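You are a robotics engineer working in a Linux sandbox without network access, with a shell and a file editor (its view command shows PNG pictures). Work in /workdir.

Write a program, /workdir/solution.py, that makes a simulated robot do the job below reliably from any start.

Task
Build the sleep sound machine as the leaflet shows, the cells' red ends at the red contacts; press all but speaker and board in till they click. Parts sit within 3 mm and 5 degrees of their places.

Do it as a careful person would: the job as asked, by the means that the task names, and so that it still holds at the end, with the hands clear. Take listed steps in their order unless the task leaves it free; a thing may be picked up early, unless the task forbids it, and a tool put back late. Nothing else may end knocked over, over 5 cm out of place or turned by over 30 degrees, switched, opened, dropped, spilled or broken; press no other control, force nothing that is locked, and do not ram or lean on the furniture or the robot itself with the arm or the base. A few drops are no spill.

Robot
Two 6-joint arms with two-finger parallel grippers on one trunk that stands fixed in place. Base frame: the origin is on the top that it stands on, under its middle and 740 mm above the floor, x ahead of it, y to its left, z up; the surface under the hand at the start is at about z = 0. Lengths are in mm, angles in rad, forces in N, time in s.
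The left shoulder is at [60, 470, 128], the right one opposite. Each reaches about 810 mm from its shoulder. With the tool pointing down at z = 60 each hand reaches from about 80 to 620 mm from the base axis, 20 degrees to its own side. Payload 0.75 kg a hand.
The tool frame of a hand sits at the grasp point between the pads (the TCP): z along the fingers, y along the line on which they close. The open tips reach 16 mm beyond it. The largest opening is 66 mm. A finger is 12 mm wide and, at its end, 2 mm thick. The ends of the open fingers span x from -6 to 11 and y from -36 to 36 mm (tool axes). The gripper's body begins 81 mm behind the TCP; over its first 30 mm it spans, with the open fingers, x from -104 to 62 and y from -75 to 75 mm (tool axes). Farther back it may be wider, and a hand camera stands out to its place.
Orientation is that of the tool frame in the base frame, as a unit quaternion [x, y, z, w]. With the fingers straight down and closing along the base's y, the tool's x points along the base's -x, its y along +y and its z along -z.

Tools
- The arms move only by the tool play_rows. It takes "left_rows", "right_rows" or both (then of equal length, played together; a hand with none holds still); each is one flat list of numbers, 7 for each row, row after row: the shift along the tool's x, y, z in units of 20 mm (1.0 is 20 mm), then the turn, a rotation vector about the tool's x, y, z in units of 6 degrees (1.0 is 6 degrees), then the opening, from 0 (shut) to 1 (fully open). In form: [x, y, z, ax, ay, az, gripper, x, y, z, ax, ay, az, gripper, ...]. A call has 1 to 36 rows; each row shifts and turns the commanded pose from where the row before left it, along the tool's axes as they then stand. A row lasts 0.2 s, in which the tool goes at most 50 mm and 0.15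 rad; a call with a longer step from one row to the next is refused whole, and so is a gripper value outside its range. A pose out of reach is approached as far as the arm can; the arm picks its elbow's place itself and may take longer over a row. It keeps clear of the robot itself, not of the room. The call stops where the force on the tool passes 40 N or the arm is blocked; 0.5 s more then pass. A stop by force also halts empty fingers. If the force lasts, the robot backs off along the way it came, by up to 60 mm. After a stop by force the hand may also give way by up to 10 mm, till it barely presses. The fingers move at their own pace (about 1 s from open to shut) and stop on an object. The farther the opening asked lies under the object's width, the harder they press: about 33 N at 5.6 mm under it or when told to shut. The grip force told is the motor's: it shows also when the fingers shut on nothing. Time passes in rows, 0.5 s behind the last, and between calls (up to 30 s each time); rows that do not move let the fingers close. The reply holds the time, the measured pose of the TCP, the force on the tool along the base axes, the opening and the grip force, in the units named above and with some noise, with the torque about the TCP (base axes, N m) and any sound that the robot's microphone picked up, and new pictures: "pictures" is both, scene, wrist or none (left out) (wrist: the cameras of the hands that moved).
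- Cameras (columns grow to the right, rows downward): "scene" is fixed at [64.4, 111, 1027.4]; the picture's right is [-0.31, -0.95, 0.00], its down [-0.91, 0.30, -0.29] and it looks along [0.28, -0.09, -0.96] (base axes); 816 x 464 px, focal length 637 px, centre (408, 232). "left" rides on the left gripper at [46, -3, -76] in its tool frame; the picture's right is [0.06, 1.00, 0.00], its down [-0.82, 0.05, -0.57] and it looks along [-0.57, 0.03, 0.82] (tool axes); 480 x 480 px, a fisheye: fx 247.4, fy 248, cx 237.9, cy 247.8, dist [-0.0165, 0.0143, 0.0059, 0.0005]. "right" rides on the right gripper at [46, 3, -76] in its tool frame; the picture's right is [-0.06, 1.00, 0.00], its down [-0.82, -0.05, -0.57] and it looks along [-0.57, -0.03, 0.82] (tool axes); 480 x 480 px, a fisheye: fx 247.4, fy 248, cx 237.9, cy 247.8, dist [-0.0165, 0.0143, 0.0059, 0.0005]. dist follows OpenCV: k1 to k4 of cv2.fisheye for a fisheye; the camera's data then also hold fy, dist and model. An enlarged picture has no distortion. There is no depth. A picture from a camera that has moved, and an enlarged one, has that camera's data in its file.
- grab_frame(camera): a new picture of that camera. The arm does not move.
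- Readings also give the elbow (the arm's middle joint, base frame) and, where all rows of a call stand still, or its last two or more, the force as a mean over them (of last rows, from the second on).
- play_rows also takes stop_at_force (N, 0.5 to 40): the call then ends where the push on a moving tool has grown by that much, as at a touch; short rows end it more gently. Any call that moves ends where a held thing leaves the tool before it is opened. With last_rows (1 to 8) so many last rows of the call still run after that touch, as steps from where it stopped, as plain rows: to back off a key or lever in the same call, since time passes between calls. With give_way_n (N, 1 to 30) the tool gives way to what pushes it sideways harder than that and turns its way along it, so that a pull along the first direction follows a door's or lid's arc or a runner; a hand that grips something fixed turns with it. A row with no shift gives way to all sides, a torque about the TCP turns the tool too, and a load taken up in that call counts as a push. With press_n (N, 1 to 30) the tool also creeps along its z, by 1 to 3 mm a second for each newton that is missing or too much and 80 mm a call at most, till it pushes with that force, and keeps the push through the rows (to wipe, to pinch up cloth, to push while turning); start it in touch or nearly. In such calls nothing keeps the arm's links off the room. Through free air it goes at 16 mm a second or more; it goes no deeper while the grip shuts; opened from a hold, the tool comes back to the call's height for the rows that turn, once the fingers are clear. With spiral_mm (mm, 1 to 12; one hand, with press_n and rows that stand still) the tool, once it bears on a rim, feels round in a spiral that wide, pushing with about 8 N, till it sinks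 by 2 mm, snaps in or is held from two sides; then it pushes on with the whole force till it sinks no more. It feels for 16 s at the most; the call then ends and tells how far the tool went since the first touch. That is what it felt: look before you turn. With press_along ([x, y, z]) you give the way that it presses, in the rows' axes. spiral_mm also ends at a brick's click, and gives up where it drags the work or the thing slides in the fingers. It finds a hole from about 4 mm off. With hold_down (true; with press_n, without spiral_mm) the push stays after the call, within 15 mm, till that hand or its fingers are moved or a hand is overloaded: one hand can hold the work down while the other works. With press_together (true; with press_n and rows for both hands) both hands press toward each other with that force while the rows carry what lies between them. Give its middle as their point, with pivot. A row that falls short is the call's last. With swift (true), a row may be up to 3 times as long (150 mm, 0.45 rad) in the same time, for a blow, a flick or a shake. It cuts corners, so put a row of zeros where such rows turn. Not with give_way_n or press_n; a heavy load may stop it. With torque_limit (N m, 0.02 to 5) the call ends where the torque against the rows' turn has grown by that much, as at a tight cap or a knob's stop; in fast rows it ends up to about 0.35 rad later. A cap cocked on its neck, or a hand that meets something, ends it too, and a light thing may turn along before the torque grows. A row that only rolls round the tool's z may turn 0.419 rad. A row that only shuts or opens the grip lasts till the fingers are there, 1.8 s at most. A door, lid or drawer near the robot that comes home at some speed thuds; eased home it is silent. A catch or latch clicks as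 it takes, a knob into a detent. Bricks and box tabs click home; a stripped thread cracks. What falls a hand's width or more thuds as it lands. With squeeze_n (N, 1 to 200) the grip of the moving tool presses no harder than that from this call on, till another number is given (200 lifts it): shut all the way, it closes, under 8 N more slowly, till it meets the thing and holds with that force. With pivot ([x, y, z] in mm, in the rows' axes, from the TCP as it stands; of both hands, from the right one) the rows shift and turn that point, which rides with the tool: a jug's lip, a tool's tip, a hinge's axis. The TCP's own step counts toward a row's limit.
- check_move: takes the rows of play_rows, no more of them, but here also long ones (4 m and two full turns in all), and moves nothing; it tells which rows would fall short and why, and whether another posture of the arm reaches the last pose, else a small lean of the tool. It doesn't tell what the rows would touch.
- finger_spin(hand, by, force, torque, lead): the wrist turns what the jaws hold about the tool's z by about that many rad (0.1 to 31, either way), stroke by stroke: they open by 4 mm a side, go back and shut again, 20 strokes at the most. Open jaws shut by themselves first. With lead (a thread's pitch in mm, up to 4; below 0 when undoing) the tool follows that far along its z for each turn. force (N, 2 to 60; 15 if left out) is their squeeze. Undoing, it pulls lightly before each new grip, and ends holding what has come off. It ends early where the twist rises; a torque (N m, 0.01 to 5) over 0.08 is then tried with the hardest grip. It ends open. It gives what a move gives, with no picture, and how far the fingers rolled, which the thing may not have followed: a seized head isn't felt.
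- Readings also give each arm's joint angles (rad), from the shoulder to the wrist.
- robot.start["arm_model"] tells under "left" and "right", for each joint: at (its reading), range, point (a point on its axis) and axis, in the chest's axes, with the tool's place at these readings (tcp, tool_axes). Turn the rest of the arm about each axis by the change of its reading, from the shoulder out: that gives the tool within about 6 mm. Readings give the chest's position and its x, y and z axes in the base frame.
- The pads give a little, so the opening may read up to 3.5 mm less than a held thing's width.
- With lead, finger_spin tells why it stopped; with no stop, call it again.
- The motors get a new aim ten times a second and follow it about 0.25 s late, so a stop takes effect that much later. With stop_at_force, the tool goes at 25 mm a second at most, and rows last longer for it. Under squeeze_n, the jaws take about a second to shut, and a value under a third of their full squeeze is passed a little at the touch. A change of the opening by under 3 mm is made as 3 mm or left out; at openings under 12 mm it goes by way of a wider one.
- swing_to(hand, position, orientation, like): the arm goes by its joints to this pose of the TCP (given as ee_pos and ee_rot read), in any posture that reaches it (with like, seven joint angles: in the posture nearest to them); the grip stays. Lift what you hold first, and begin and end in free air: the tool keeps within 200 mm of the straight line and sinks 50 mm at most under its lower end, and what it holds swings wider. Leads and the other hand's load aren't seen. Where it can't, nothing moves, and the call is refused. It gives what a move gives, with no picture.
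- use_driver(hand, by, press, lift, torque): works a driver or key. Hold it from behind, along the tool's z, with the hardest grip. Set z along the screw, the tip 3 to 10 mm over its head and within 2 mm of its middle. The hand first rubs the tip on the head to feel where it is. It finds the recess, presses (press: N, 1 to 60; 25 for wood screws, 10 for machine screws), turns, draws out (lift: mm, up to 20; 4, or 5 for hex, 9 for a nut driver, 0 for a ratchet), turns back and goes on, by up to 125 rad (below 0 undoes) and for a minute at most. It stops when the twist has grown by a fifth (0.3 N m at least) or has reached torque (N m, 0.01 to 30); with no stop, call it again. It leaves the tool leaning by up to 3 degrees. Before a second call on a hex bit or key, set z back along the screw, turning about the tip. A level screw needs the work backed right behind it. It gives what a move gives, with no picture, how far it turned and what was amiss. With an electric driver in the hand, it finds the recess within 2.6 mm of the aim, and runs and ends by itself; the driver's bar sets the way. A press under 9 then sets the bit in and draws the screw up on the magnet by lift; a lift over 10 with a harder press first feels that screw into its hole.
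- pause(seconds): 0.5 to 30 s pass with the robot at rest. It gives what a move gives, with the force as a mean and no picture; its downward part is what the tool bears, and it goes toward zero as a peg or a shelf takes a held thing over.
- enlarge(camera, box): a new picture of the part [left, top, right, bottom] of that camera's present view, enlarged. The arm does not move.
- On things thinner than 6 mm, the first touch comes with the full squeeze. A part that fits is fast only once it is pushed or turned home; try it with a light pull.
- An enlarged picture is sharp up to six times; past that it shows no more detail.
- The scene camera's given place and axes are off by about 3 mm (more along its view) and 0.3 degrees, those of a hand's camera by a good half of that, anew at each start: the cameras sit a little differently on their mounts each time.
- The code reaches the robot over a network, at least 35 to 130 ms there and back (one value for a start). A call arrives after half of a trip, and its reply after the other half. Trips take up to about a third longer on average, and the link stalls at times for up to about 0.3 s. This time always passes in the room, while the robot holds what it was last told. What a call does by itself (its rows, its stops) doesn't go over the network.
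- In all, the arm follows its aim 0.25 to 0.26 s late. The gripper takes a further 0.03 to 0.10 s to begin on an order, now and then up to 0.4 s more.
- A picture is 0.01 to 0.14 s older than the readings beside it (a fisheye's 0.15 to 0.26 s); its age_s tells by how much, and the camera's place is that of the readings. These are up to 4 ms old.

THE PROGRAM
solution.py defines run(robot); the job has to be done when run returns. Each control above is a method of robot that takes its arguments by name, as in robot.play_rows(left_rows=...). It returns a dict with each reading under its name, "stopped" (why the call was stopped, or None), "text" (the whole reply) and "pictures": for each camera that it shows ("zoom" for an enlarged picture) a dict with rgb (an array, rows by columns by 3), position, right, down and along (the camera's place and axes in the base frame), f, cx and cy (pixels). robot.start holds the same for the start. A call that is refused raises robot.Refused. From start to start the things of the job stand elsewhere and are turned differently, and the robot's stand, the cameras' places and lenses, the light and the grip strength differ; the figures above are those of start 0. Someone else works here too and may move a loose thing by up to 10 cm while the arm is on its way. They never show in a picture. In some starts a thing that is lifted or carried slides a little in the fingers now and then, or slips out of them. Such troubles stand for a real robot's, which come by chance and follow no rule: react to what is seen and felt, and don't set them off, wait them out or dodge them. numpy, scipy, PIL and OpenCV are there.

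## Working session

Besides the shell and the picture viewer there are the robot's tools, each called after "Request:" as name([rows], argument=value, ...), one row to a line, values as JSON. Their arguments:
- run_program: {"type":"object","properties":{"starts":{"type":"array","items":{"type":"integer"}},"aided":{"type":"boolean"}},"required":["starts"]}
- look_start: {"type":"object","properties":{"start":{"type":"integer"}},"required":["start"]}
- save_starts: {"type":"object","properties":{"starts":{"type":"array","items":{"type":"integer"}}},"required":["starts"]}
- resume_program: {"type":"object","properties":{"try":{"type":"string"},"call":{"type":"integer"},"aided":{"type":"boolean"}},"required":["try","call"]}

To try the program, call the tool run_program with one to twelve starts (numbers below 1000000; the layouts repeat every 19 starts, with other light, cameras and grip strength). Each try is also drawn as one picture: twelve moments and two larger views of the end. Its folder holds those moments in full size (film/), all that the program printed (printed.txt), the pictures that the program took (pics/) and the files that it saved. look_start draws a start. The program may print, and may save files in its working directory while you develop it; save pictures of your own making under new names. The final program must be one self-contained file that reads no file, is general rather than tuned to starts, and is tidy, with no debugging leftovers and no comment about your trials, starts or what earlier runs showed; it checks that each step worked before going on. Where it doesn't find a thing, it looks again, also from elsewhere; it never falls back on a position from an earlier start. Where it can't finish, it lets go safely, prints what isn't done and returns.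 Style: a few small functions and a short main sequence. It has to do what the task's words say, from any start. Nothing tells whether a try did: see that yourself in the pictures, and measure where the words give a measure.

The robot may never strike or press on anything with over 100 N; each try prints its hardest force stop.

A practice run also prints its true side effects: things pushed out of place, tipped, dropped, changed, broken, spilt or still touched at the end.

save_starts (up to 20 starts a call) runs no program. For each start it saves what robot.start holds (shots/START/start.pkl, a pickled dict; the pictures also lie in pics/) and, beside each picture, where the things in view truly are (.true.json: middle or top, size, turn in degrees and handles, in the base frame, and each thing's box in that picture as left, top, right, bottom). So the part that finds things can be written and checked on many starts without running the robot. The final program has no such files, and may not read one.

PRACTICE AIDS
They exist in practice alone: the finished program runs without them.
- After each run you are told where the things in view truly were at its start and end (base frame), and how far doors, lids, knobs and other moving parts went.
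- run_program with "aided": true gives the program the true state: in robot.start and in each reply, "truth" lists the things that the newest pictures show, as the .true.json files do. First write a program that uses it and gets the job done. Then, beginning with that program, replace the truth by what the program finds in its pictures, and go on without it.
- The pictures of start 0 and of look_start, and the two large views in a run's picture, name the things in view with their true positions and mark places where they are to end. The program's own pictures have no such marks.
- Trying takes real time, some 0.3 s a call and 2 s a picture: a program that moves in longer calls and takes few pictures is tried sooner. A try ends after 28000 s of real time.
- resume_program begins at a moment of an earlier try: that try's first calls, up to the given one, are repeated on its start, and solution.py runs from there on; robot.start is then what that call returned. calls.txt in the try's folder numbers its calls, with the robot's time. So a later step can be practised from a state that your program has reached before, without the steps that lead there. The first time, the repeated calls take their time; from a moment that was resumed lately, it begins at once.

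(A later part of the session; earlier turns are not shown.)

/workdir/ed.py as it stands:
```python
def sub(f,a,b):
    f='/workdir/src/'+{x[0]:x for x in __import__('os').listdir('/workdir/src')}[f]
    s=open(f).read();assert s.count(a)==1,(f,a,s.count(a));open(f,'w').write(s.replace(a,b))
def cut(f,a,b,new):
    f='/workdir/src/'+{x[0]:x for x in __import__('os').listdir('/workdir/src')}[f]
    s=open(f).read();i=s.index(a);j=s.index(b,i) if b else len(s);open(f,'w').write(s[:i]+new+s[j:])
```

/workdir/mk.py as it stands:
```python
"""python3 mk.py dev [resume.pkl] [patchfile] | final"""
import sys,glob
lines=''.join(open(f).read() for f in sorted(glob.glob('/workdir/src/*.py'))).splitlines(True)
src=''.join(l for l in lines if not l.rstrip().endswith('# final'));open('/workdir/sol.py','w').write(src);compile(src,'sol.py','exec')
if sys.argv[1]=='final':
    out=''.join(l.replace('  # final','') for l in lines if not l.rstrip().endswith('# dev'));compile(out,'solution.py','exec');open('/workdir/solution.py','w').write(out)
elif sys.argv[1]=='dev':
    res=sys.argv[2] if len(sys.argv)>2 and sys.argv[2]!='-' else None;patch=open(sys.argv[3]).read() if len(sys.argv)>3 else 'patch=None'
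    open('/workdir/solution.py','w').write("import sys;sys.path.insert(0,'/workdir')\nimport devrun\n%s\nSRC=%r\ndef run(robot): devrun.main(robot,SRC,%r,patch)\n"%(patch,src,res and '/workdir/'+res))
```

```bash
cd /workdir && cat src/e_job.py
```

```text
# ---------------------------------------------------------------- finding the chassis and the parts

MIDDLE = [(295, 25), (295, 160), (295, -110), (400, 25), (200, 25)]
STATIONS = {'left': [(290, 270), (410, 330), (170, 300), (300, 120), (320, 440), (430, 150)],
            'right': [(290, -230), (130, -290), (410, -290), (300, -80), (300, -400), (-20, -260), (170, -150)]}
CALIBRATION_VIEWS = [(210, 60, 0, 15), (180, 130, -20, 10), (170, 70, 20, 35), (160, 0, -25, 10),
                     (170, -70, -10, 40), (160, -130, 15, 0), (150, -20, 20, 10), (160, 110, 10, -10)]
LIKELY_ERRORS = np.array([1e-5, .005, .005, .05, .05, .07, 1.5, 1.5, 3, .003, .003, .003])


def on_table(point):
    return point[0] < 480 and np.hypot(*point[:2]) > 100


def beside_machine(arm, point):
    return on_table(point) and clearance(CHASSIS[:1], apply(inv(arm.chassis), [[*point[:2], 0]])).min() > 3


def sightings(arm, parts, tilt=0):
    """Yields where the machine seems to be: around its last place first, then all over the middle of the table."""
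    for place in ([] if arm.chassis is None else [arm.chassis[:2, 3]]) + MIDDLE:
        yield from map(levelled, locate(arm.look_around(place), arm.grey, machine(parts), place, 150, on_table, tilt))
    raise Trouble('the chassis is not to be seen')


def view_past_load(arm, chassis, parts):
    """A tool pose over the seat from which much of the machine shows beside the part in the hand."""
    hold, points, choices = arm.hold, apply(chassis, corners(machine(parts).shape)), []
    choose_seat(arm.side, hold, parts, chassis)
    T = at(z=hold.part.hover + 32) @ chassis @ hold.seat @ inv(hold.in_hand)
    picture = arm.cover_hand(Picture(np.zeros((200, 200, 3)), 85, (100, 100), camera_mount(arm.side)), np.eye(4))
    picture.hide(hold.part.shape, hold.in_hand @ hold.part.axes)
    for x, y in product((35, 0, -35, -70), (0, -40, 40, -80, 80)):
        view = within_reach(arm.side, at(*T[:2, :3] @ [x, y, 0]) @ T)
        shown = picture.shows(picture.pixels(inv(view), points)).mean()
        hidden = 100 * over(.7 - shown) + 1000 * over(.3 - shown)
        choices.append((hidden + .3 * np.hypot(x, y) + awkwardness(arm.side, view, OPEN), view))
    return least(choices)[1]


def measure_machine(arm, parts):
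    """Measures the machine from close by, and searches for it if it is not where it was. Gives the picture."""
    whole = machine(parts)
    for tried, pose in enumerate(chain([arm.chassis], sightings(arm, parts))):
        if arm.hold:
            arm.travel(view_past_load(arm, pose, parts))
        else:
            arm.travel(viewpoint(arm.side, pose[:3, 3] + [0, 0, 25], 160, 60, 0, 15), 100)
            arm.set_opening(OPEN)
        picture = arm.look_at(whole, pose, 10)
        for doubt in (5, 5, .7):
            pose, match = measure(picture, whole, levelled(pose), [doubt, doubt, .4, .003, .003, .012 * doubt])
        least_match = .3 if apart(pose @ at(80), arm.chassis @ at(80)) < 4 else .42  # less if found again unmoved
        if match > (least_match if tried else .55):
            arm.chassis = pose
            return picture


def explain_views(arm, views):
    """Sets the errors and the chassis' place that explain the views best. Tells whether they do so well."""
    floor = np.diag(np.square([.2, .2, .2, .002, .002, .001]))
    weights = [np.linalg.inv(np.linalg.cholesky(4 * np.linalg.inv(precision + 1e-3 * np.eye(6)) + floor))
               for *_, precision in views]

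    def misfits(x):
        each = [weight @ to_vector(inv(at(*x[12:14], yaw=x[14])) @ arm.camera(reading, x) @ inv(picture.pose) @ pose)
                for (reading, picture, pose, _), weight in zip(views, weights)]
        return np.concatenate(each + [x[:12] / LIKELY_ERRORS])

    best = least_squares(misfits, np.r_[arm.errors, arm.chassis[:2, 3], yaw_of(arm.chassis)],
                         x_scale=np.r_[LIKELY_ERRORS, 1, 1, .01], loss='soft_l1')
    arm.errors, arm.chassis = best.x[:12], at(*best.x[12:14], yaw=best.x[14])
    note('cal', best.x, np.sqrt((best.fun.reshape(-1, 6) ** 2).mean(1)))  # dev
    return (best.fun.reshape(-1, 6) ** 2).mean(1).max() < 10


def view_from_all_sides(arm, chassis):
    """Takes views of the bare chassis, and learns the arm's errors a little better from each."""
    views = []
    for view in CALIBRATION_VIEWS:
        with suppress(Trouble):
            arm.travel(viewpoint(arm.side, arm.chassis[:3, 3] + [0, 0, 12], *view), 90)
        picture = arm.look_at(chassis, arm.chassis, 25 if len(views) < 2 else 10)
        found = locate(picture, None, chassis, arm.chassis[:2, 3], 30, tilt=.06) if len(views) < 3 else []
        pose, match, precision = max((fit(picture, CHASSIS, pose, spread([1.5, 1.5, 2, .02, .02, .01]))
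                                      for pose in found + [arm.chassis]), key=lambda result: result[1])
        if match > .5:
            views.append((arm.reading(), picture, pose, precision))
            if not explain_views(arm, views):
                return []
    return views


def calibrate(arm, parts):
    """Learns the errors of an arm's joint readings and camera mount, and the table's colour."""
    for _ in range(4):
        arm.errors, views = np.zeros(12), []
        arm.chassis = next(sightings(arm, parts, tilt=.07))
        for reading, picture, _, _ in view_from_all_sides(arm, machine(parts)):
            picture.pose = arm.camera(reading, arm.errors)
            pose, match, precision = fit(picture, CHASSIS, arm.chassis, spread([1, 1, 1, .01, .01, .01]))
            views += [(reading, picture, pose, precision)] if match > .5 else []
            note('fit', picture, 'cal', CHASSIS, arm.chassis, pose, match)  # dev
        if len(views) >= 7 and explain_views(arm, views):
            arm.grey = np.median([chroma_around(picture, machine(parts), pose) for _, picture, pose, _ in views], 0)
            return
    raise Trouble(f'the views of the {arm.side} camera do not agree')


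def lying_around(arm, picture, part, place, count):
    """Where a picture shows such parts on the table. Of too many, the farthest are drawings on the leaflet."""
    poses = locate(picture, arm.grey, part, place, 150, lambda point: beside_machine(arm, point))
    poses = sorted((T for T in poses if beside_machine(arm, T[:3, 3])), key=lambda T: T[0, 3])
    return [(part, pose) for pose in poses[:count]]


def survey(arm, parts, place):
    """Notes the parts that lie around a place. One that a whole search has missed may have fallen over."""
    picture, wanted = arm.look_around(place), [p for p in parts if p.side == arm.side and not p.placed]
    for name, part in {p.name: p for p in wanted}.items():
        seen = lying_around(arm, picture, part, place, sum(p.name == name for p in wanted))
        if not seen and part.fallen and name == arm.missed:
            seen = lying_around(arm, picture, part.fallen, place, 1)
        arm.loose = [old for old in arm.loose if all(apart(old[1], pose) > 12 for _, pose in seen)] + seen
    note('survey', place, arm.loose)  # dev


def find(arm, part, parts):
    """The part, or its fallen form, and where one was seen: on the machine, else the nearest. Else it searches on."""
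    while not (seen := [(kind, pose) for kind, pose in arm.loose if kind.name == part.name]):
        if not arm.to_search:
            arm.missed = part.name
            raise Trouble(f'no {part.name} is to be seen')
        survey(arm, parts, arm.to_search.pop(0))
    kind, pose = min(seen, key=lambda one: (beside_machine(arm, one[1][:3, 3]), one[1][0, 3]))
    arm.loose = [other for other in arm.loose if other[1] is not pose]
    arm.to_search.insert(0, pose[:2, 3])
    return kind if kind is part.fallen else part, pose


# ---------------------------------------------------------------- picking

SLACK = 11


@dataclass
class Hold:
    part: Part
    pads: np.ndarray           # the point between the pads that touches the part, in the tool frame
    in_hand: np.ndarray        # the part's pose in the tool frame
    width: float
    origin: np.ndarray = None  # the part's pose where it is taken up
    seat: np.ndarray = None    # and on the chassis (a fallen one's on the table), turned as suits the arm
    strain: float = 0          # how awkward the arm is at the seat


def ways_to_hold(part):
    """Yields each grip, with the hand upright or leaning, and how much that counts against it."""
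    for pitch in part.leans:
        for point, depth, closing, width in part.grips:
            pads = at(3.3, 0, TIP - depth + 5 * abs(np.sin(pitch * DEG)))
            for roll in (0, -8, 8) if part.shape is CELL else (0,):
                for flip in (0, 180) if part.period else (0,):
                    R = about(2, (closing + flip) * DEG) @ about(1, np.pi + pitch * DEG) @ about(0, roll * DEG)
                    cost = .35 * abs(pitch) + .6 * abs(roll) + 5 * (point[2] - part.grips[0][0][2])
                    yield cost, Hold(part, pads, pads @ inv(frame(R, point)), width)


def turns(pose, period):
    return [pose @ at(yaw=angle * DEG) for angle in range(0, 360, period or 15)]


def handiest(side, hold, poses, rise, obstacles):
    """How awkward the least awkward of these poses of the part is, and that pose."""
    def cost(pose):
        T, opening = pose @ inv(hold.in_hand), min(hold.width + SLACK, OPEN)
        return (awkwardness(side, T, opening, obstacles) + awkwardness(side, at(z=rise) @ T, opening)
                + .01 * abs(joints(side, T)[5]))

    return least((cost(pose), pose) for pose in poses)


def choose_seat(side, hold, parts, chassis):
    part, built = hold.part, [(machine(parts).shape, chassis)]
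    hold.strain, seat = handiest(side, hold, turns(chassis @ part.seat, part.period), part.hover + 25, built)
    hold.seat = inv(chassis) @ seat


def plan_hold(arm, part, pose, parts, chassis):
    """The grip that best suits both the place where the part lies and the one where it is to go."""
    near = [(p.shape, T @ p.axes) for p, T in arm.loose if apart(T, pose) < 160] + [(SNAG, T) for T in arm.snags]
    best = (np.inf, None)
    for cost, hold in ways_to_hold(part):
        if cost < best[0]:
            to_take, hold.origin = handiest(arm.side, hold, turns(pose, part.period), 30, near)
            if part.upright is None:
                choose_seat(arm.side, hold, parts, chassis)
            else:
                righted = [T @ part.upright for T in turns(at(*pose[:3, 3]), 0)]
                hold.strain, hold.seat = handiest(arm.side, hold, righted, 40, near)
            best = least([best, (cost + to_take + hold.strain, hold)])
    note('plan', part.name, best[0], best[1])  # dev
    return best[1]


def approach(arm, wanted, parts):
    """Brings the hand over such a part, makes sure that it is still there, and gives the grip for it."""
    for _ in range(8):
        part, pose = find(arm, wanted, parts)
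        hold, arm.opening = plan_hold(arm, part, pose, parts, arm.chassis), OPEN
        if not beside_machine(arm, pose[:3, 3]):
            return hold
        behind = hold.origin @ inv(hold.in_hand) @ at(z=-75)
        view = within_reach(arm.side, behind)
        arm.travel(view if apart(view, behind) < 45 else viewpoint(arm.side, pose[:3, 3], 170))
        found = locate(arm.look_at(part, pose, 30), arm.grey, part, pose[:2, 3], 25, leeway=.2)
        if found:
            return plan_hold(arm, part, min(found, key=lambda T: apart(T, pose)), parts, arm.chassis)
    raise Trouble(f'no {wanted.name} is where it seemed to be')


def check_grip(arm, hold):
    if not .8 * hold.width - 1 < arm.width() < hold.width + .7:
        raise Trouble(f'the fingers are {arm.width()} mm apart on the {hold.part.name}')


def grasp(arm, hold):
    """Measures a part from close above and closes the fingers on it."""
    part, tool = hold.part, inv(hold.in_hand)
    arm.opening = min(hold.width + SLACK, OPEN)
    hover = 8 + apply(part.axes, corners(part.shape))[:, 2].max() - apply(tool, [0, 0, TIP])[2]
    arm.travel(hold.origin @ at(z=hover + 14) @ tool, 85)
    sigmas = [1, 1, .2 + 12 * part.tilt, part.tilt / 3, part.tilt / 3, .03 if part.period else 1e-3]
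    pose, match = measure(arm.look_at(part, hold.origin, 6), part, hold.origin, sigmas)
    if match < .16:
        raise Trouble(f'the {part.name} is no longer under the hand')
    arm.settle(pose @ at(z=hover) @ tool, pose[:3, 2], (.8, .5))
    arm.descend(pose @ at(z=hover) @ tool, pose[:3, 2], hover)
    note('grasp', arm.pose()[:3, 3] - (pose @ tool)[:3, 3])  # dev
    centred = hold.in_hand[1, 3]
    hold.origin, hold.in_hand = pose, inv(arm.pose()) @ pose
    hold.in_hand[1, 3] = centred
    arm.set_opening(0)
    note('width', arm.width())  # dev
    if arm.width() >= hold.width + .7:
        arm.snags += [levelled(arm.pose() @ at(3.3, y * (hold.width + SLACK) / 2, TIP)) for y in BOTH]
    check_grip(arm, hold)


def measure_in_hand(arm, hold, way=UP, swing=.08):
    """Measures how the part sits in the fingers, also if it has slid some way or swung. Tells whether it shows."""
    check_grip(arm, hold)
    before, pads = arm.pose() @ hold.in_hand, inv(hold.in_hand) @ hold.pads
    picture = arm.look_at(hold.part, before, 10)
    slid, _ = measure(picture.shrunk(before[:3, 3], 3), hold.part, before, [.5, .3, .4, .01, swing, .02], pads, 4 * way)
    (pose, match), (other, other_match) = [measure(picture, hold.part, T, [.5, .3, .4, .008, .015, .01], pads)
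                                           for T in (before, slid)]
    note('slid', match, other_match, to_vector(inv(pads) @ inv(before) @ other @ pads))  # dev
    if other_match > 1.1 * match + .03:
        pose, match = other, other_match
    note('held', to_vector(inv(pads) @ inv(before) @ pose @ pads), match)  # dev
    hold.in_hand = inv(arm.pose()) @ pose
    return match > .23


def lift(arm, hold):
    if not measure_in_hand(arm, hold, np.cross(arm.pose()[:3, 1], UP), .02):
        raise Trouble('it does not sit in the fingers as it should')
    arm.hold = hold
    arm.move(hold.origin @ at(z=40) @ inv(hold.in_hand), 5)
    measure_in_hand(arm, hold)


def release(arm):
    arm.set_opening(arm.width() + SLACK)
    arm.hold = None
    arm.move(at(z=48) @ arm.pose(), 4)


def set_down(arm, pose):
    """Lowers what the hand holds toward this pose, till it bears on something."""
    T = pose @ inv(arm.hold.in_hand)
    arm.travel(at(z=40) @ T, 115 if apart(arm.aim(), T) > 20 else 0)
    for height in range(30, -10, -4):
        arm.move(at(z=height) @ T, 2)
        if arm.height_over(T) > height + 5:
            break
    arm.bear(T, 2)


def stand_up(arm, hold):
    """Takes up a part that has fallen over and puts it down upright."""
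    grasp(arm, hold)
    lift(arm, hold)
    set_down(arm, hold.seat)
    release(arm)


def let_go(arm):
    """Puts back what the hand still holds, or notes where it was lost, and rises."""
    with suppress(Trouble):
        if arm.hold and arm.width() > 3:
            set_down(arm, arm.hold.origin)
        elif arm.hold:
            arm.to_search.insert(0, arm.pose()[:2, 3])
    with suppress(Trouble):
        release(arm)


# ---------------------------------------------------------------- fitting

NUDGES = [(0, 0), (0, 0), (1.2, 0), (-1.2, 0), (0, 1.2), (0, -1.2), (1.5, 1.5), (-1.5, -1.5), (1.5, -1.5), (-1.5, 1.5)]


def line_up(arm, parts):
    """Measures machine and part anew and hovers over the seat. Gives the tool's pose with the part home."""
    hold = arm.hold
    measure_machine(arm, parts)
    measure_in_hand(arm, hold)
    arm.settle(at(z=hold.part.hover) @ arm.chassis @ hold.seat @ inv(hold.in_hand), UP)
    if not measure_in_hand(arm, hold):
        raise Trouble('it no longer sits in the fingers as it should')
    return arm.chassis @ hold.seat @ inv(hold.in_hand)


def looks_seated(arm, gap):
    """Whether the held part is within this gap of its seat, and has not just been pushed up in the fingers."""
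    measure_in_hand(arm, arm.hold)
    off = (arm.pose() @ arm.hold.in_hand - arm.chassis @ arm.hold.seat)[:3, 3]
    note('off', off)  # dev
    return np.hypot(*off[:2]) < 5 and off[2] < gap


def press(arm, T, firm, most):
    """Pushes down at T ever harder: with `firm` newtons at least, and on till a step past the part's click."""
    for force in range(8, most + 1, 4):
        last = force >= firm and arm.clicked()
        if not arm.bear(T, force) or last:
            break
    arm.bear(T, 1)


def insert(arm, parts):
    """Lowers the held part into its seat and presses it in. If it stands on a rim, it tries again a little aside."""
    part = arm.hold.part
    for nudge in NUDGES:
        T = at(*nudge) @ line_up(arm, parts)
        arm.descend(at(z=part.hover) @ T, UP, part.hover - part.catch + 1.5)
        note('push', 0, arm, T)  # dev
        arm.bear(T, 4)
        if arm.clicked() or arm.height_over(T) < part.proud or looks_seated(arm, part.proud):
            if part.catch:
                press(arm, T, 12, 32)
            if arm.clicked() or looks_seated(arm, part.catch + 1.5 if part.catch else part.proud):
                return
        arm.move(at(z=part.hover + 15) @ T)
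    raise Trouble(f'the {part.name} does not go into its seat')


def press_with_fingertips(arm, part, point, parts):
    spot, built = apply(arm.chassis @ part.seat, point), [(machine(parts).shape, at(z=-4) @ arm.chassis)]
    choices = []
    for pitch, yaw in product(range(-24, 25, 8), range(0, 360, 15)):
        T = frame(about(2, yaw * DEG) @ about(1, np.pi + pitch * DEG), spot) @ at(5 * np.sign(pitch) - 3.3, 0, -TIP)
        choices.append((abs(pitch) + awkwardness(arm.side, T, 0, built) + abs(joints(arm.side, T)[5]), T))
    T, arm.opening = least(choices)[1], 0
    arm.travel(at(z=45) @ T, 100)
    arm.settle(at(z=12) @ T, UP, (.7,))
    arm.descend(at(z=12) @ T, UP, 12)
    press(arm, T, 20, 48)
    arm.move(at(z=35) @ T)


def inspect(arm, part, parts):
    """Looks at a part that has been let go in its seat. Gives its pose, or None if it does not show there."""
    picture = measure_machine(arm, parts)
    seat = arm.chassis @ part.seat
    pose, match = measure(picture, part, seat, [1.5, 1.5, 2, .03, .03, .03 if part.period else 1e-3])
    note('seated', part.name, to_vector(inv(seat) @ pose), match)  # dev
    return pose if match > .45 else None


def press_home(arm, part, parts):
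    """Presses a part with the fingertips, and the earlier ones too if one of them may have come loose."""
    earlier = [p for p in parts if p.home and p.side == arm.side and 'pop' in arm.heard]
    for one in [part, *earlier]:
        for point in one.presses:
            if one.shape is CELL or not arm.clicked():
                press_with_fingertips(arm, one, point, parts)


def finish(arm, part, parts):
    """Checks a placed part, after pressing it home where that is needed."""
    pose = inspect(arm, part, parts)
    if part.shape is CELL or (part.catch and not arm.clicked() and pose is not None):
        press_home(arm, part, parts)
        pose = inspect(arm, part, parts)
    off = np.full(6, np.inf) if pose is None else to_vector(inv(arm.chassis @ part.seat) @ pose)
    in_place = np.linalg.norm(off[:3]) < 2.5 and np.linalg.norm(off[3:]) < 4 * DEG
    caught = arm.clicked() or (in_place and arm.heard[-1:] == ['snap'])
    part.placed = part.home = caught if part.catch else in_place
    if not part.home:
        arm.loose += [] if pose is None else [(part, pose)]
        raise Trouble('it is not home')


def bring_closer(arms, hold, parts):
    """The other hand slides the machine toward the one that cannot reach a seat."""
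    arm, (helper,) = arms[hold.part.side], [a for a in arms.values() if a.side != hold.part.side]
    way = (shoulder(arm.side) - arm.chassis[:3, 3])[:2]
    for distance in range(10, 160, 3):
        shift = at(*way * distance / np.linalg.norm(way))
        if plan_hold(arm, hold.part, hold.origin, parts, shift @ arm.chassis).strain < 25:
            break
    arm.park()
    measure_machine(helper, parts)
    with suppress(Trouble):
        grasp(helper, plan_hold(helper, machine(parts), helper.chassis, parts, helper.chassis))
        goal = shift @ helper.pose()
        for share in (1, .7, .7, .7):
            helper.move(at(*share * (goal - helper.pose())[:2, 3], 2 * (share == 1)) @ helper.aim(), 2)
            note('slide', (goal - helper.pose())[:3, 3])  # dev
        helper.bear(helper.pose(), 4)
    release(helper)
    take_over(arms, arm.side, parts)


def mount(arms, part, parts):
    """Fits one part. Whatever goes wrong, it lets go, looks again and goes on from what it sees."""
    arm = arms[part.side]
    arm.heard, arm.to_search = [], []
    for _ in range(8):
        arm.to_search += STATIONS[arm.side] * (not arm.to_search)
        try:
            if not part.placed:
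                hold = approach(arm, part, parts)
                if hold.part is part.fallen:
                    stand_up(arm, hold)
                    continue
                if hold.strain > 60:
                    bring_closer(arms, hold, parts)
                    continue
                grasp(arm, hold)
                lift(arm, hold)
                insert(arm, parts)
                part.placed = True
                release(arm)
            return finish(arm, part, parts)
        except Trouble as why:
            print(f'{part.name}: {why}')
            let_go(arm)
            if part.shape is COVER:
                part.tilt = .1  # it may have come to lie on a tray's rim
    raise Trouble(f'the {part.name} could not be fitted')


def take_over(arms, side, parts):
    """One arm makes room, and the other one finds the machine."""
    for arm in arms.values():
        if arm.side != side:
            arm.park()
    (calibrate if arms[side].grey is None else measure_machine)(arms[side], parts)


def build(arms, parts):
    if arms['left'].grey is None:  # dev
        take_over(arms, 'right', parts)  # dev
        take_over(arms, 'left', parts)  # dev
    take_over(arms, 'right', parts)  # final
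    take_over(arms, 'left', parts)  # final
    for part in parts:
        if part.placed:  # dev
            continue  # dev
        note('state', arms, parts)  # dev
        if part.shape is COVER:
            take_over(arms, 'right', parts)
        mount(arms, part, parts)


def run(robot):
    parts, arms = parts_in_order(), {side: Arm(robot, side) for side in SIDES}  # final
    parts, arms = note('resume') or (parts_in_order(), {side: Arm(robot, side) for side in SIDES})  # dev
    try:
        build(arms, parts)
        print('The sleep sound machine is built.')
    except (Trouble, robot.Refused) as why:
        print(f'Stopped: {why}. Not fitted:', ', '.join(part.name for part in parts if not part.home))
    for arm in arms.values():
        with suppress(Trouble, robot.Refused):
            if arm.hold:
                let_go(arm)
            arm.park()
```

```bash
cd /workdir && python3 - <<'E'
from ed import *
sub('e', "return pose if match > .45 else None", "return pose if match > .38 else None")
E
python3 mk.py final && cp solution.py cand_v6.py && cp -r src src_v8 && wc -l solution.py && awk 'length>120' solution.py | wc -l; grep -n "dev\b\|note(\|open(\|pickle" solution.py | head; python3 -m pyflakes solution.py 2>&1 | head; python3 -c "import solution; print('ok')"; diff cand_v5.py cand_v6.py
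```

```text
1205 solution.py
0
python3.13: No module named pyflakes
ok
275c275
<                  [(-17, 0, 37.4), (38, -3, 37.4)])
---
>                  [(6, 12, 37.4), (-18, -16, 37.4)])
279c279
<                      'right', at(38, 15, 28.8), 19, 10, 4, [(0, 0, 37)], period=180, rests_at=.5)
---
>                      'right', at(38, 15, 28.8), 19, 10, 5, [(0, 0, 37)], period=180, rests_at=.5)
607c607,608
<         self.command, self.opening, self.hold, self.clicked = self.reading(), OPEN, None, False
---
>         self.command, self.opening, self.hold = self.reading(), OPEN, None
>         self.heard = []                       # 'snap' for each catch that took, 'pop' for each that let go
619a621,628
>     def listen(self, reply):
>         self.heard += re.findall(r'\b(snap|pop)', reply['text'])
>         return reply
> 
>     def clicked(self):
>         """Whether one more catch holds than before: a snap that only makes up for a pop does not count."""
>         return self.heard.count('snap') > self.heard.count('pop')
> 
632c641
<     def play(self, path, **options):
---
>     def play(self, path):
640,642c649
<             self.reply = self.robot.play_rows(**{self.side + '_rows': rows}, **options)
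<             for sound in re.findall(r'\b(snap|click|pop)', self.reply['text']):
<                 self.clicked = sound != 'pop'
---
>             self.reply = self.listen(self.robot.play_rows(**{self.side + '_rows': rows}))
695,696c702,703
<         finger = np.array([[9.5, -.3, 16.5], [-3, -.3, 16.5], [9.5, 3, 16.5], [-14, -.3, -50],
<                            [22, -.3, -40], [22, 30, -40], [-14, 30, -40]]) + [0, self.width() / 2, 0]
---
>         finger = np.array([[9.5, -.3, 16.5], [-3, -.3, 16.5], [9.5, 3, 16.5], [-14, -.3, -50], [22, -.3, -76],
>                            [22, 30, -40], [22, 36, -47], [22, 28, -76]]) + [0, self.width() / 2, 0]
705,706c712,713
<         P = P[:, :2] / np.maximum(P[:, 2:], 1)
<         low, high = np.clip(P.min(0), -1.3, 1.1), np.clip(P.max(0), -1.1, 1.3)
---
>         P = P[:, :2] / np.maximum(P[:, 2], np.abs(P[:, :2]).max(1) / 1.3)[:, None]
>         low, high = np.minimum(P.min(0), 1.1), np.maximum(P.max(0), -1.1)
710c717
<         shot = self.robot.enlarge(camera=self.side, box=box.astype(int).tolist())['pictures']['zoom']
---
>         shot = self.listen(self.robot.enlarge(camera=self.side, box=box.astype(int).tolist()))['pictures']['zoom']
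778c785,786
<         if match > (.42 if tried else .55):
---
>         least_match = .3 if apart(pose @ at(80), arm.chassis @ at(80)) < 4 else .42  # less if found again unmoved
>         if match > (least_match if tried else .55):
1050c1058
<     """Pushes down at T ever harder: with `firm` newtons at least, and on till the part has clicked."""
---
>     """Pushes down at T ever harder: with `firm` newtons at least, and on till a step past the part's click."""
1052c1060,1061
<         if not arm.bear(T, force) or (force >= firm and arm.clicked):
---
>         last = force >= firm and arm.clicked()
>         if not arm.bear(T, force) or last:
1064c1073
<         if arm.clicked or arm.height_over(T) < part.proud or looks_seated(arm, part.proud):
---
>         if arm.clicked() or arm.height_over(T) < part.proud or looks_seated(arm, part.proud):
1067c1076
<             if arm.clicked or looks_seated(arm, part.catch + 1.5 if part.catch else part.proud):
---
>             if arm.clicked() or looks_seated(arm, part.catch + 1.5 if part.catch else part.proud):
1092c1101,1110
<     return pose if match > .45 else None
---
>     return pose if match > .38 else None
> 
> 
> def press_home(arm, part, parts):
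>     """Presses a part with the fingertips, and the earlier ones too if one of them may have come loose."""
>     earlier = [p for p in parts if p.home and p.side == arm.side and 'pop' in arm.heard]
>     for one in [part, *earlier]:
>         for point in one.presses:
>             if one.shape is CELL or not arm.clicked():
>                 press_with_fingertips(arm, one, point, parts)
1096c1114
<     """Presses a placed part home with the fingertips where that is needed, and checks it."""
---
>     """Checks a placed part, after pressing it home where that is needed."""
1098,1100c1116,1117
<     if part.shape is CELL or (part.catch and not arm.clicked and pose is not None):
<         for point in part.presses:
<             press_with_fingertips(arm, part, point, parts)
---
>     if part.shape is CELL or (part.catch and not arm.clicked() and pose is not None):
>         press_home(arm, part, parts)
1104c1121,1122
<     part.placed = part.home = arm.clicked if part.catch else in_place
---
>     caught = arm.clicked() or (in_place and arm.heard[-1:] == ['snap'])
>     part.placed = part.home = caught if part.catch else in_place
1133c1151
<     arm.clicked, arm.to_search = False, []
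---
>     arm.heard, arm.to_search = [], []
```

Request:
run_program(starts=[4003,4002])

```text
start 4003: the program ran to its end; ended at 901 s after 396 calls; force stops 0; side effects: none; picture: runs/066_start4003/film.png
truly, at the start (base frame, mm): sound machine chassis middle [273.0, 74.0, 17.0], turned 26.0 degrees; small speaker middle [243.0, 244.0, 19.0], turned -85.0 degrees; circuit board middle [315.0, 335.0, 28.0], turned -100.0 degrees; lithium cell middle [212.0, 347.0, 11.0], turned -85.0 degrees; lithium cell middle [257.0, 350.0, 11.0], turned 95.0 degrees; sound machine cover middle [338.0, -207.0, 25.0], turned -91.0 degrees; speaker grille middle [236.0, -150.0, 12.0], turned -91.0 degrees; sound cartridge middle [270.0, -265.0, 23.0], turned -91.0 degrees; power button middle [265.0, -210.0, 11.0], turned -91.0 degrees; control knob middle [215.0, -204.0, 12.0], turned -91.0 degrees; control knob middle [77.0, -312.0, 8.0], turned -13.0 degrees; cover tray middle [280.0, -206.0, 6.0], turned -91.0 degrees; leaflet middle [525.0, -7.0, 133.0], turned -88.0 degrees; cell tray middle [286.0, 300.0, 7.0], turned -85.0 degrees
truly, at the end (base frame, mm): sound machine chassis middle [269.0, 74.0, 17.0], turned 28.0 degrees; small speaker middle [225.0, 50.0, 25.0], turned -101.0 degrees; circuit board middle [293.0, 88.0, 41.0], turned 28.0 degrees; lithium cell middle [287.0, 99.0, 17.0], turned 28.0 degrees; lithium cell middle [300.0, 76.0, 17.0], turned 28.0 degrees; sound machine cover middle [269.0, 74.0, 27.0], turned 28.0 degrees; speaker grille middle [225.0, 51.0, 49.0], turned -77.0 degrees; sound cartridge middle [294.0, 106.0, 48.0], turned 28.0 degrees; power button middle [262.0, 71.0, 51.0], turned -79.0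 degrees; control knob middle [291.0, 75.0, 52.0], turned 73.0 degrees; control knob middle [322.0, 93.0, 52.0], turned 118.0 degrees; cell tray middle [286.0, 300.0, 7.0], turned -85.0 degrees; cover tray middle [278.0, -208.0, 6.0], turned -92.0 degrees
The sleep sound machine is built.

start 4002: the program ran to its end; ended at 996 s after 433 calls; force stops 0; side effects: none; picture: runs/066_start4002/film.png
truly, at the start (base frame, mm): sound machine chassis middle [359.0, -14.0, 17.0], turned -8.0 degrees; small speaker middle [284.0, 202.0, 19.0], turned -84.0 degrees; circuit board middle [382.0, 270.0, 28.0], turned -57.0 degrees; lithium cell middle [251.0, 304.0, 11.0], turned -84.0 degrees; lithium cell middle [296.0, 309.0, 11.0], turned 96.0 degrees; sound machine cover middle [378.0, -265.0, 25.0], turned -90.0 degrees; speaker grille middle [275.0, -210.0, 12.0], turned -90.0 degrees; sound cartridge middle [312.0, -325.0, 23.0], turned -90.0 degrees; power button middle [305.0, -270.0, 11.0], turned -90.0 degrees; control knob middle [255.0, -265.0, 12.0], turned -90.0 degrees; control knob middle [180.0, -330.0, 8.0], turned -178.0 degrees; cover tray middle [320.0, -265.0, 6.0], turned -90.0 degrees; cell tray middle [327.0, 259.0, 7.0], turned -84.0 degrees; leaflet middle [577.0, -91.0, 133.0], turned -93.0 degrees
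truly, at the end (base frame, mm): sound machine chassis middle [358.0, -13.0, 17.0], turned -8.0 degrees; small speaker middle [309.0, -7.0, 25.0], turned -34.0 degrees; circuit board middle [385.0, -18.0, 41.0], turned -8.0 degrees; lithium cell middle [387.0, -4.0, 17.0], turned -8.0 degrees; lithium cell middle [384.0, -30.0, 17.0], turned -8.0 degrees; sound machine cover middle [358.0, -13.0, 27.0], turned -8.0 degrees; speaker grille middle [308.0, -7.0, 49.0], turned -143.0 degrees; sound cartridge middle [396.0, -4.0, 48.0], turned -8.0 degrees; power button middle [350.0, -13.0, 51.0], turned 66.0 degrees; control knob middle [411.0, -32.0, 52.0], turned 65.0 degrees; control knob middle [376.0, -27.0, 52.0], turned -34.0 degrees; cover tray middle [317.0, -268.0, 6.0], turned -91.0 degrees; cell tray middle [327.0, 259.0, 7.0], turned -84.0 degrees; leaflet middle [577.0, -91.0, 133.0], turned -93.0 degrees
speaker: no speaker is to be seen
The sleep sound machine is built.
```

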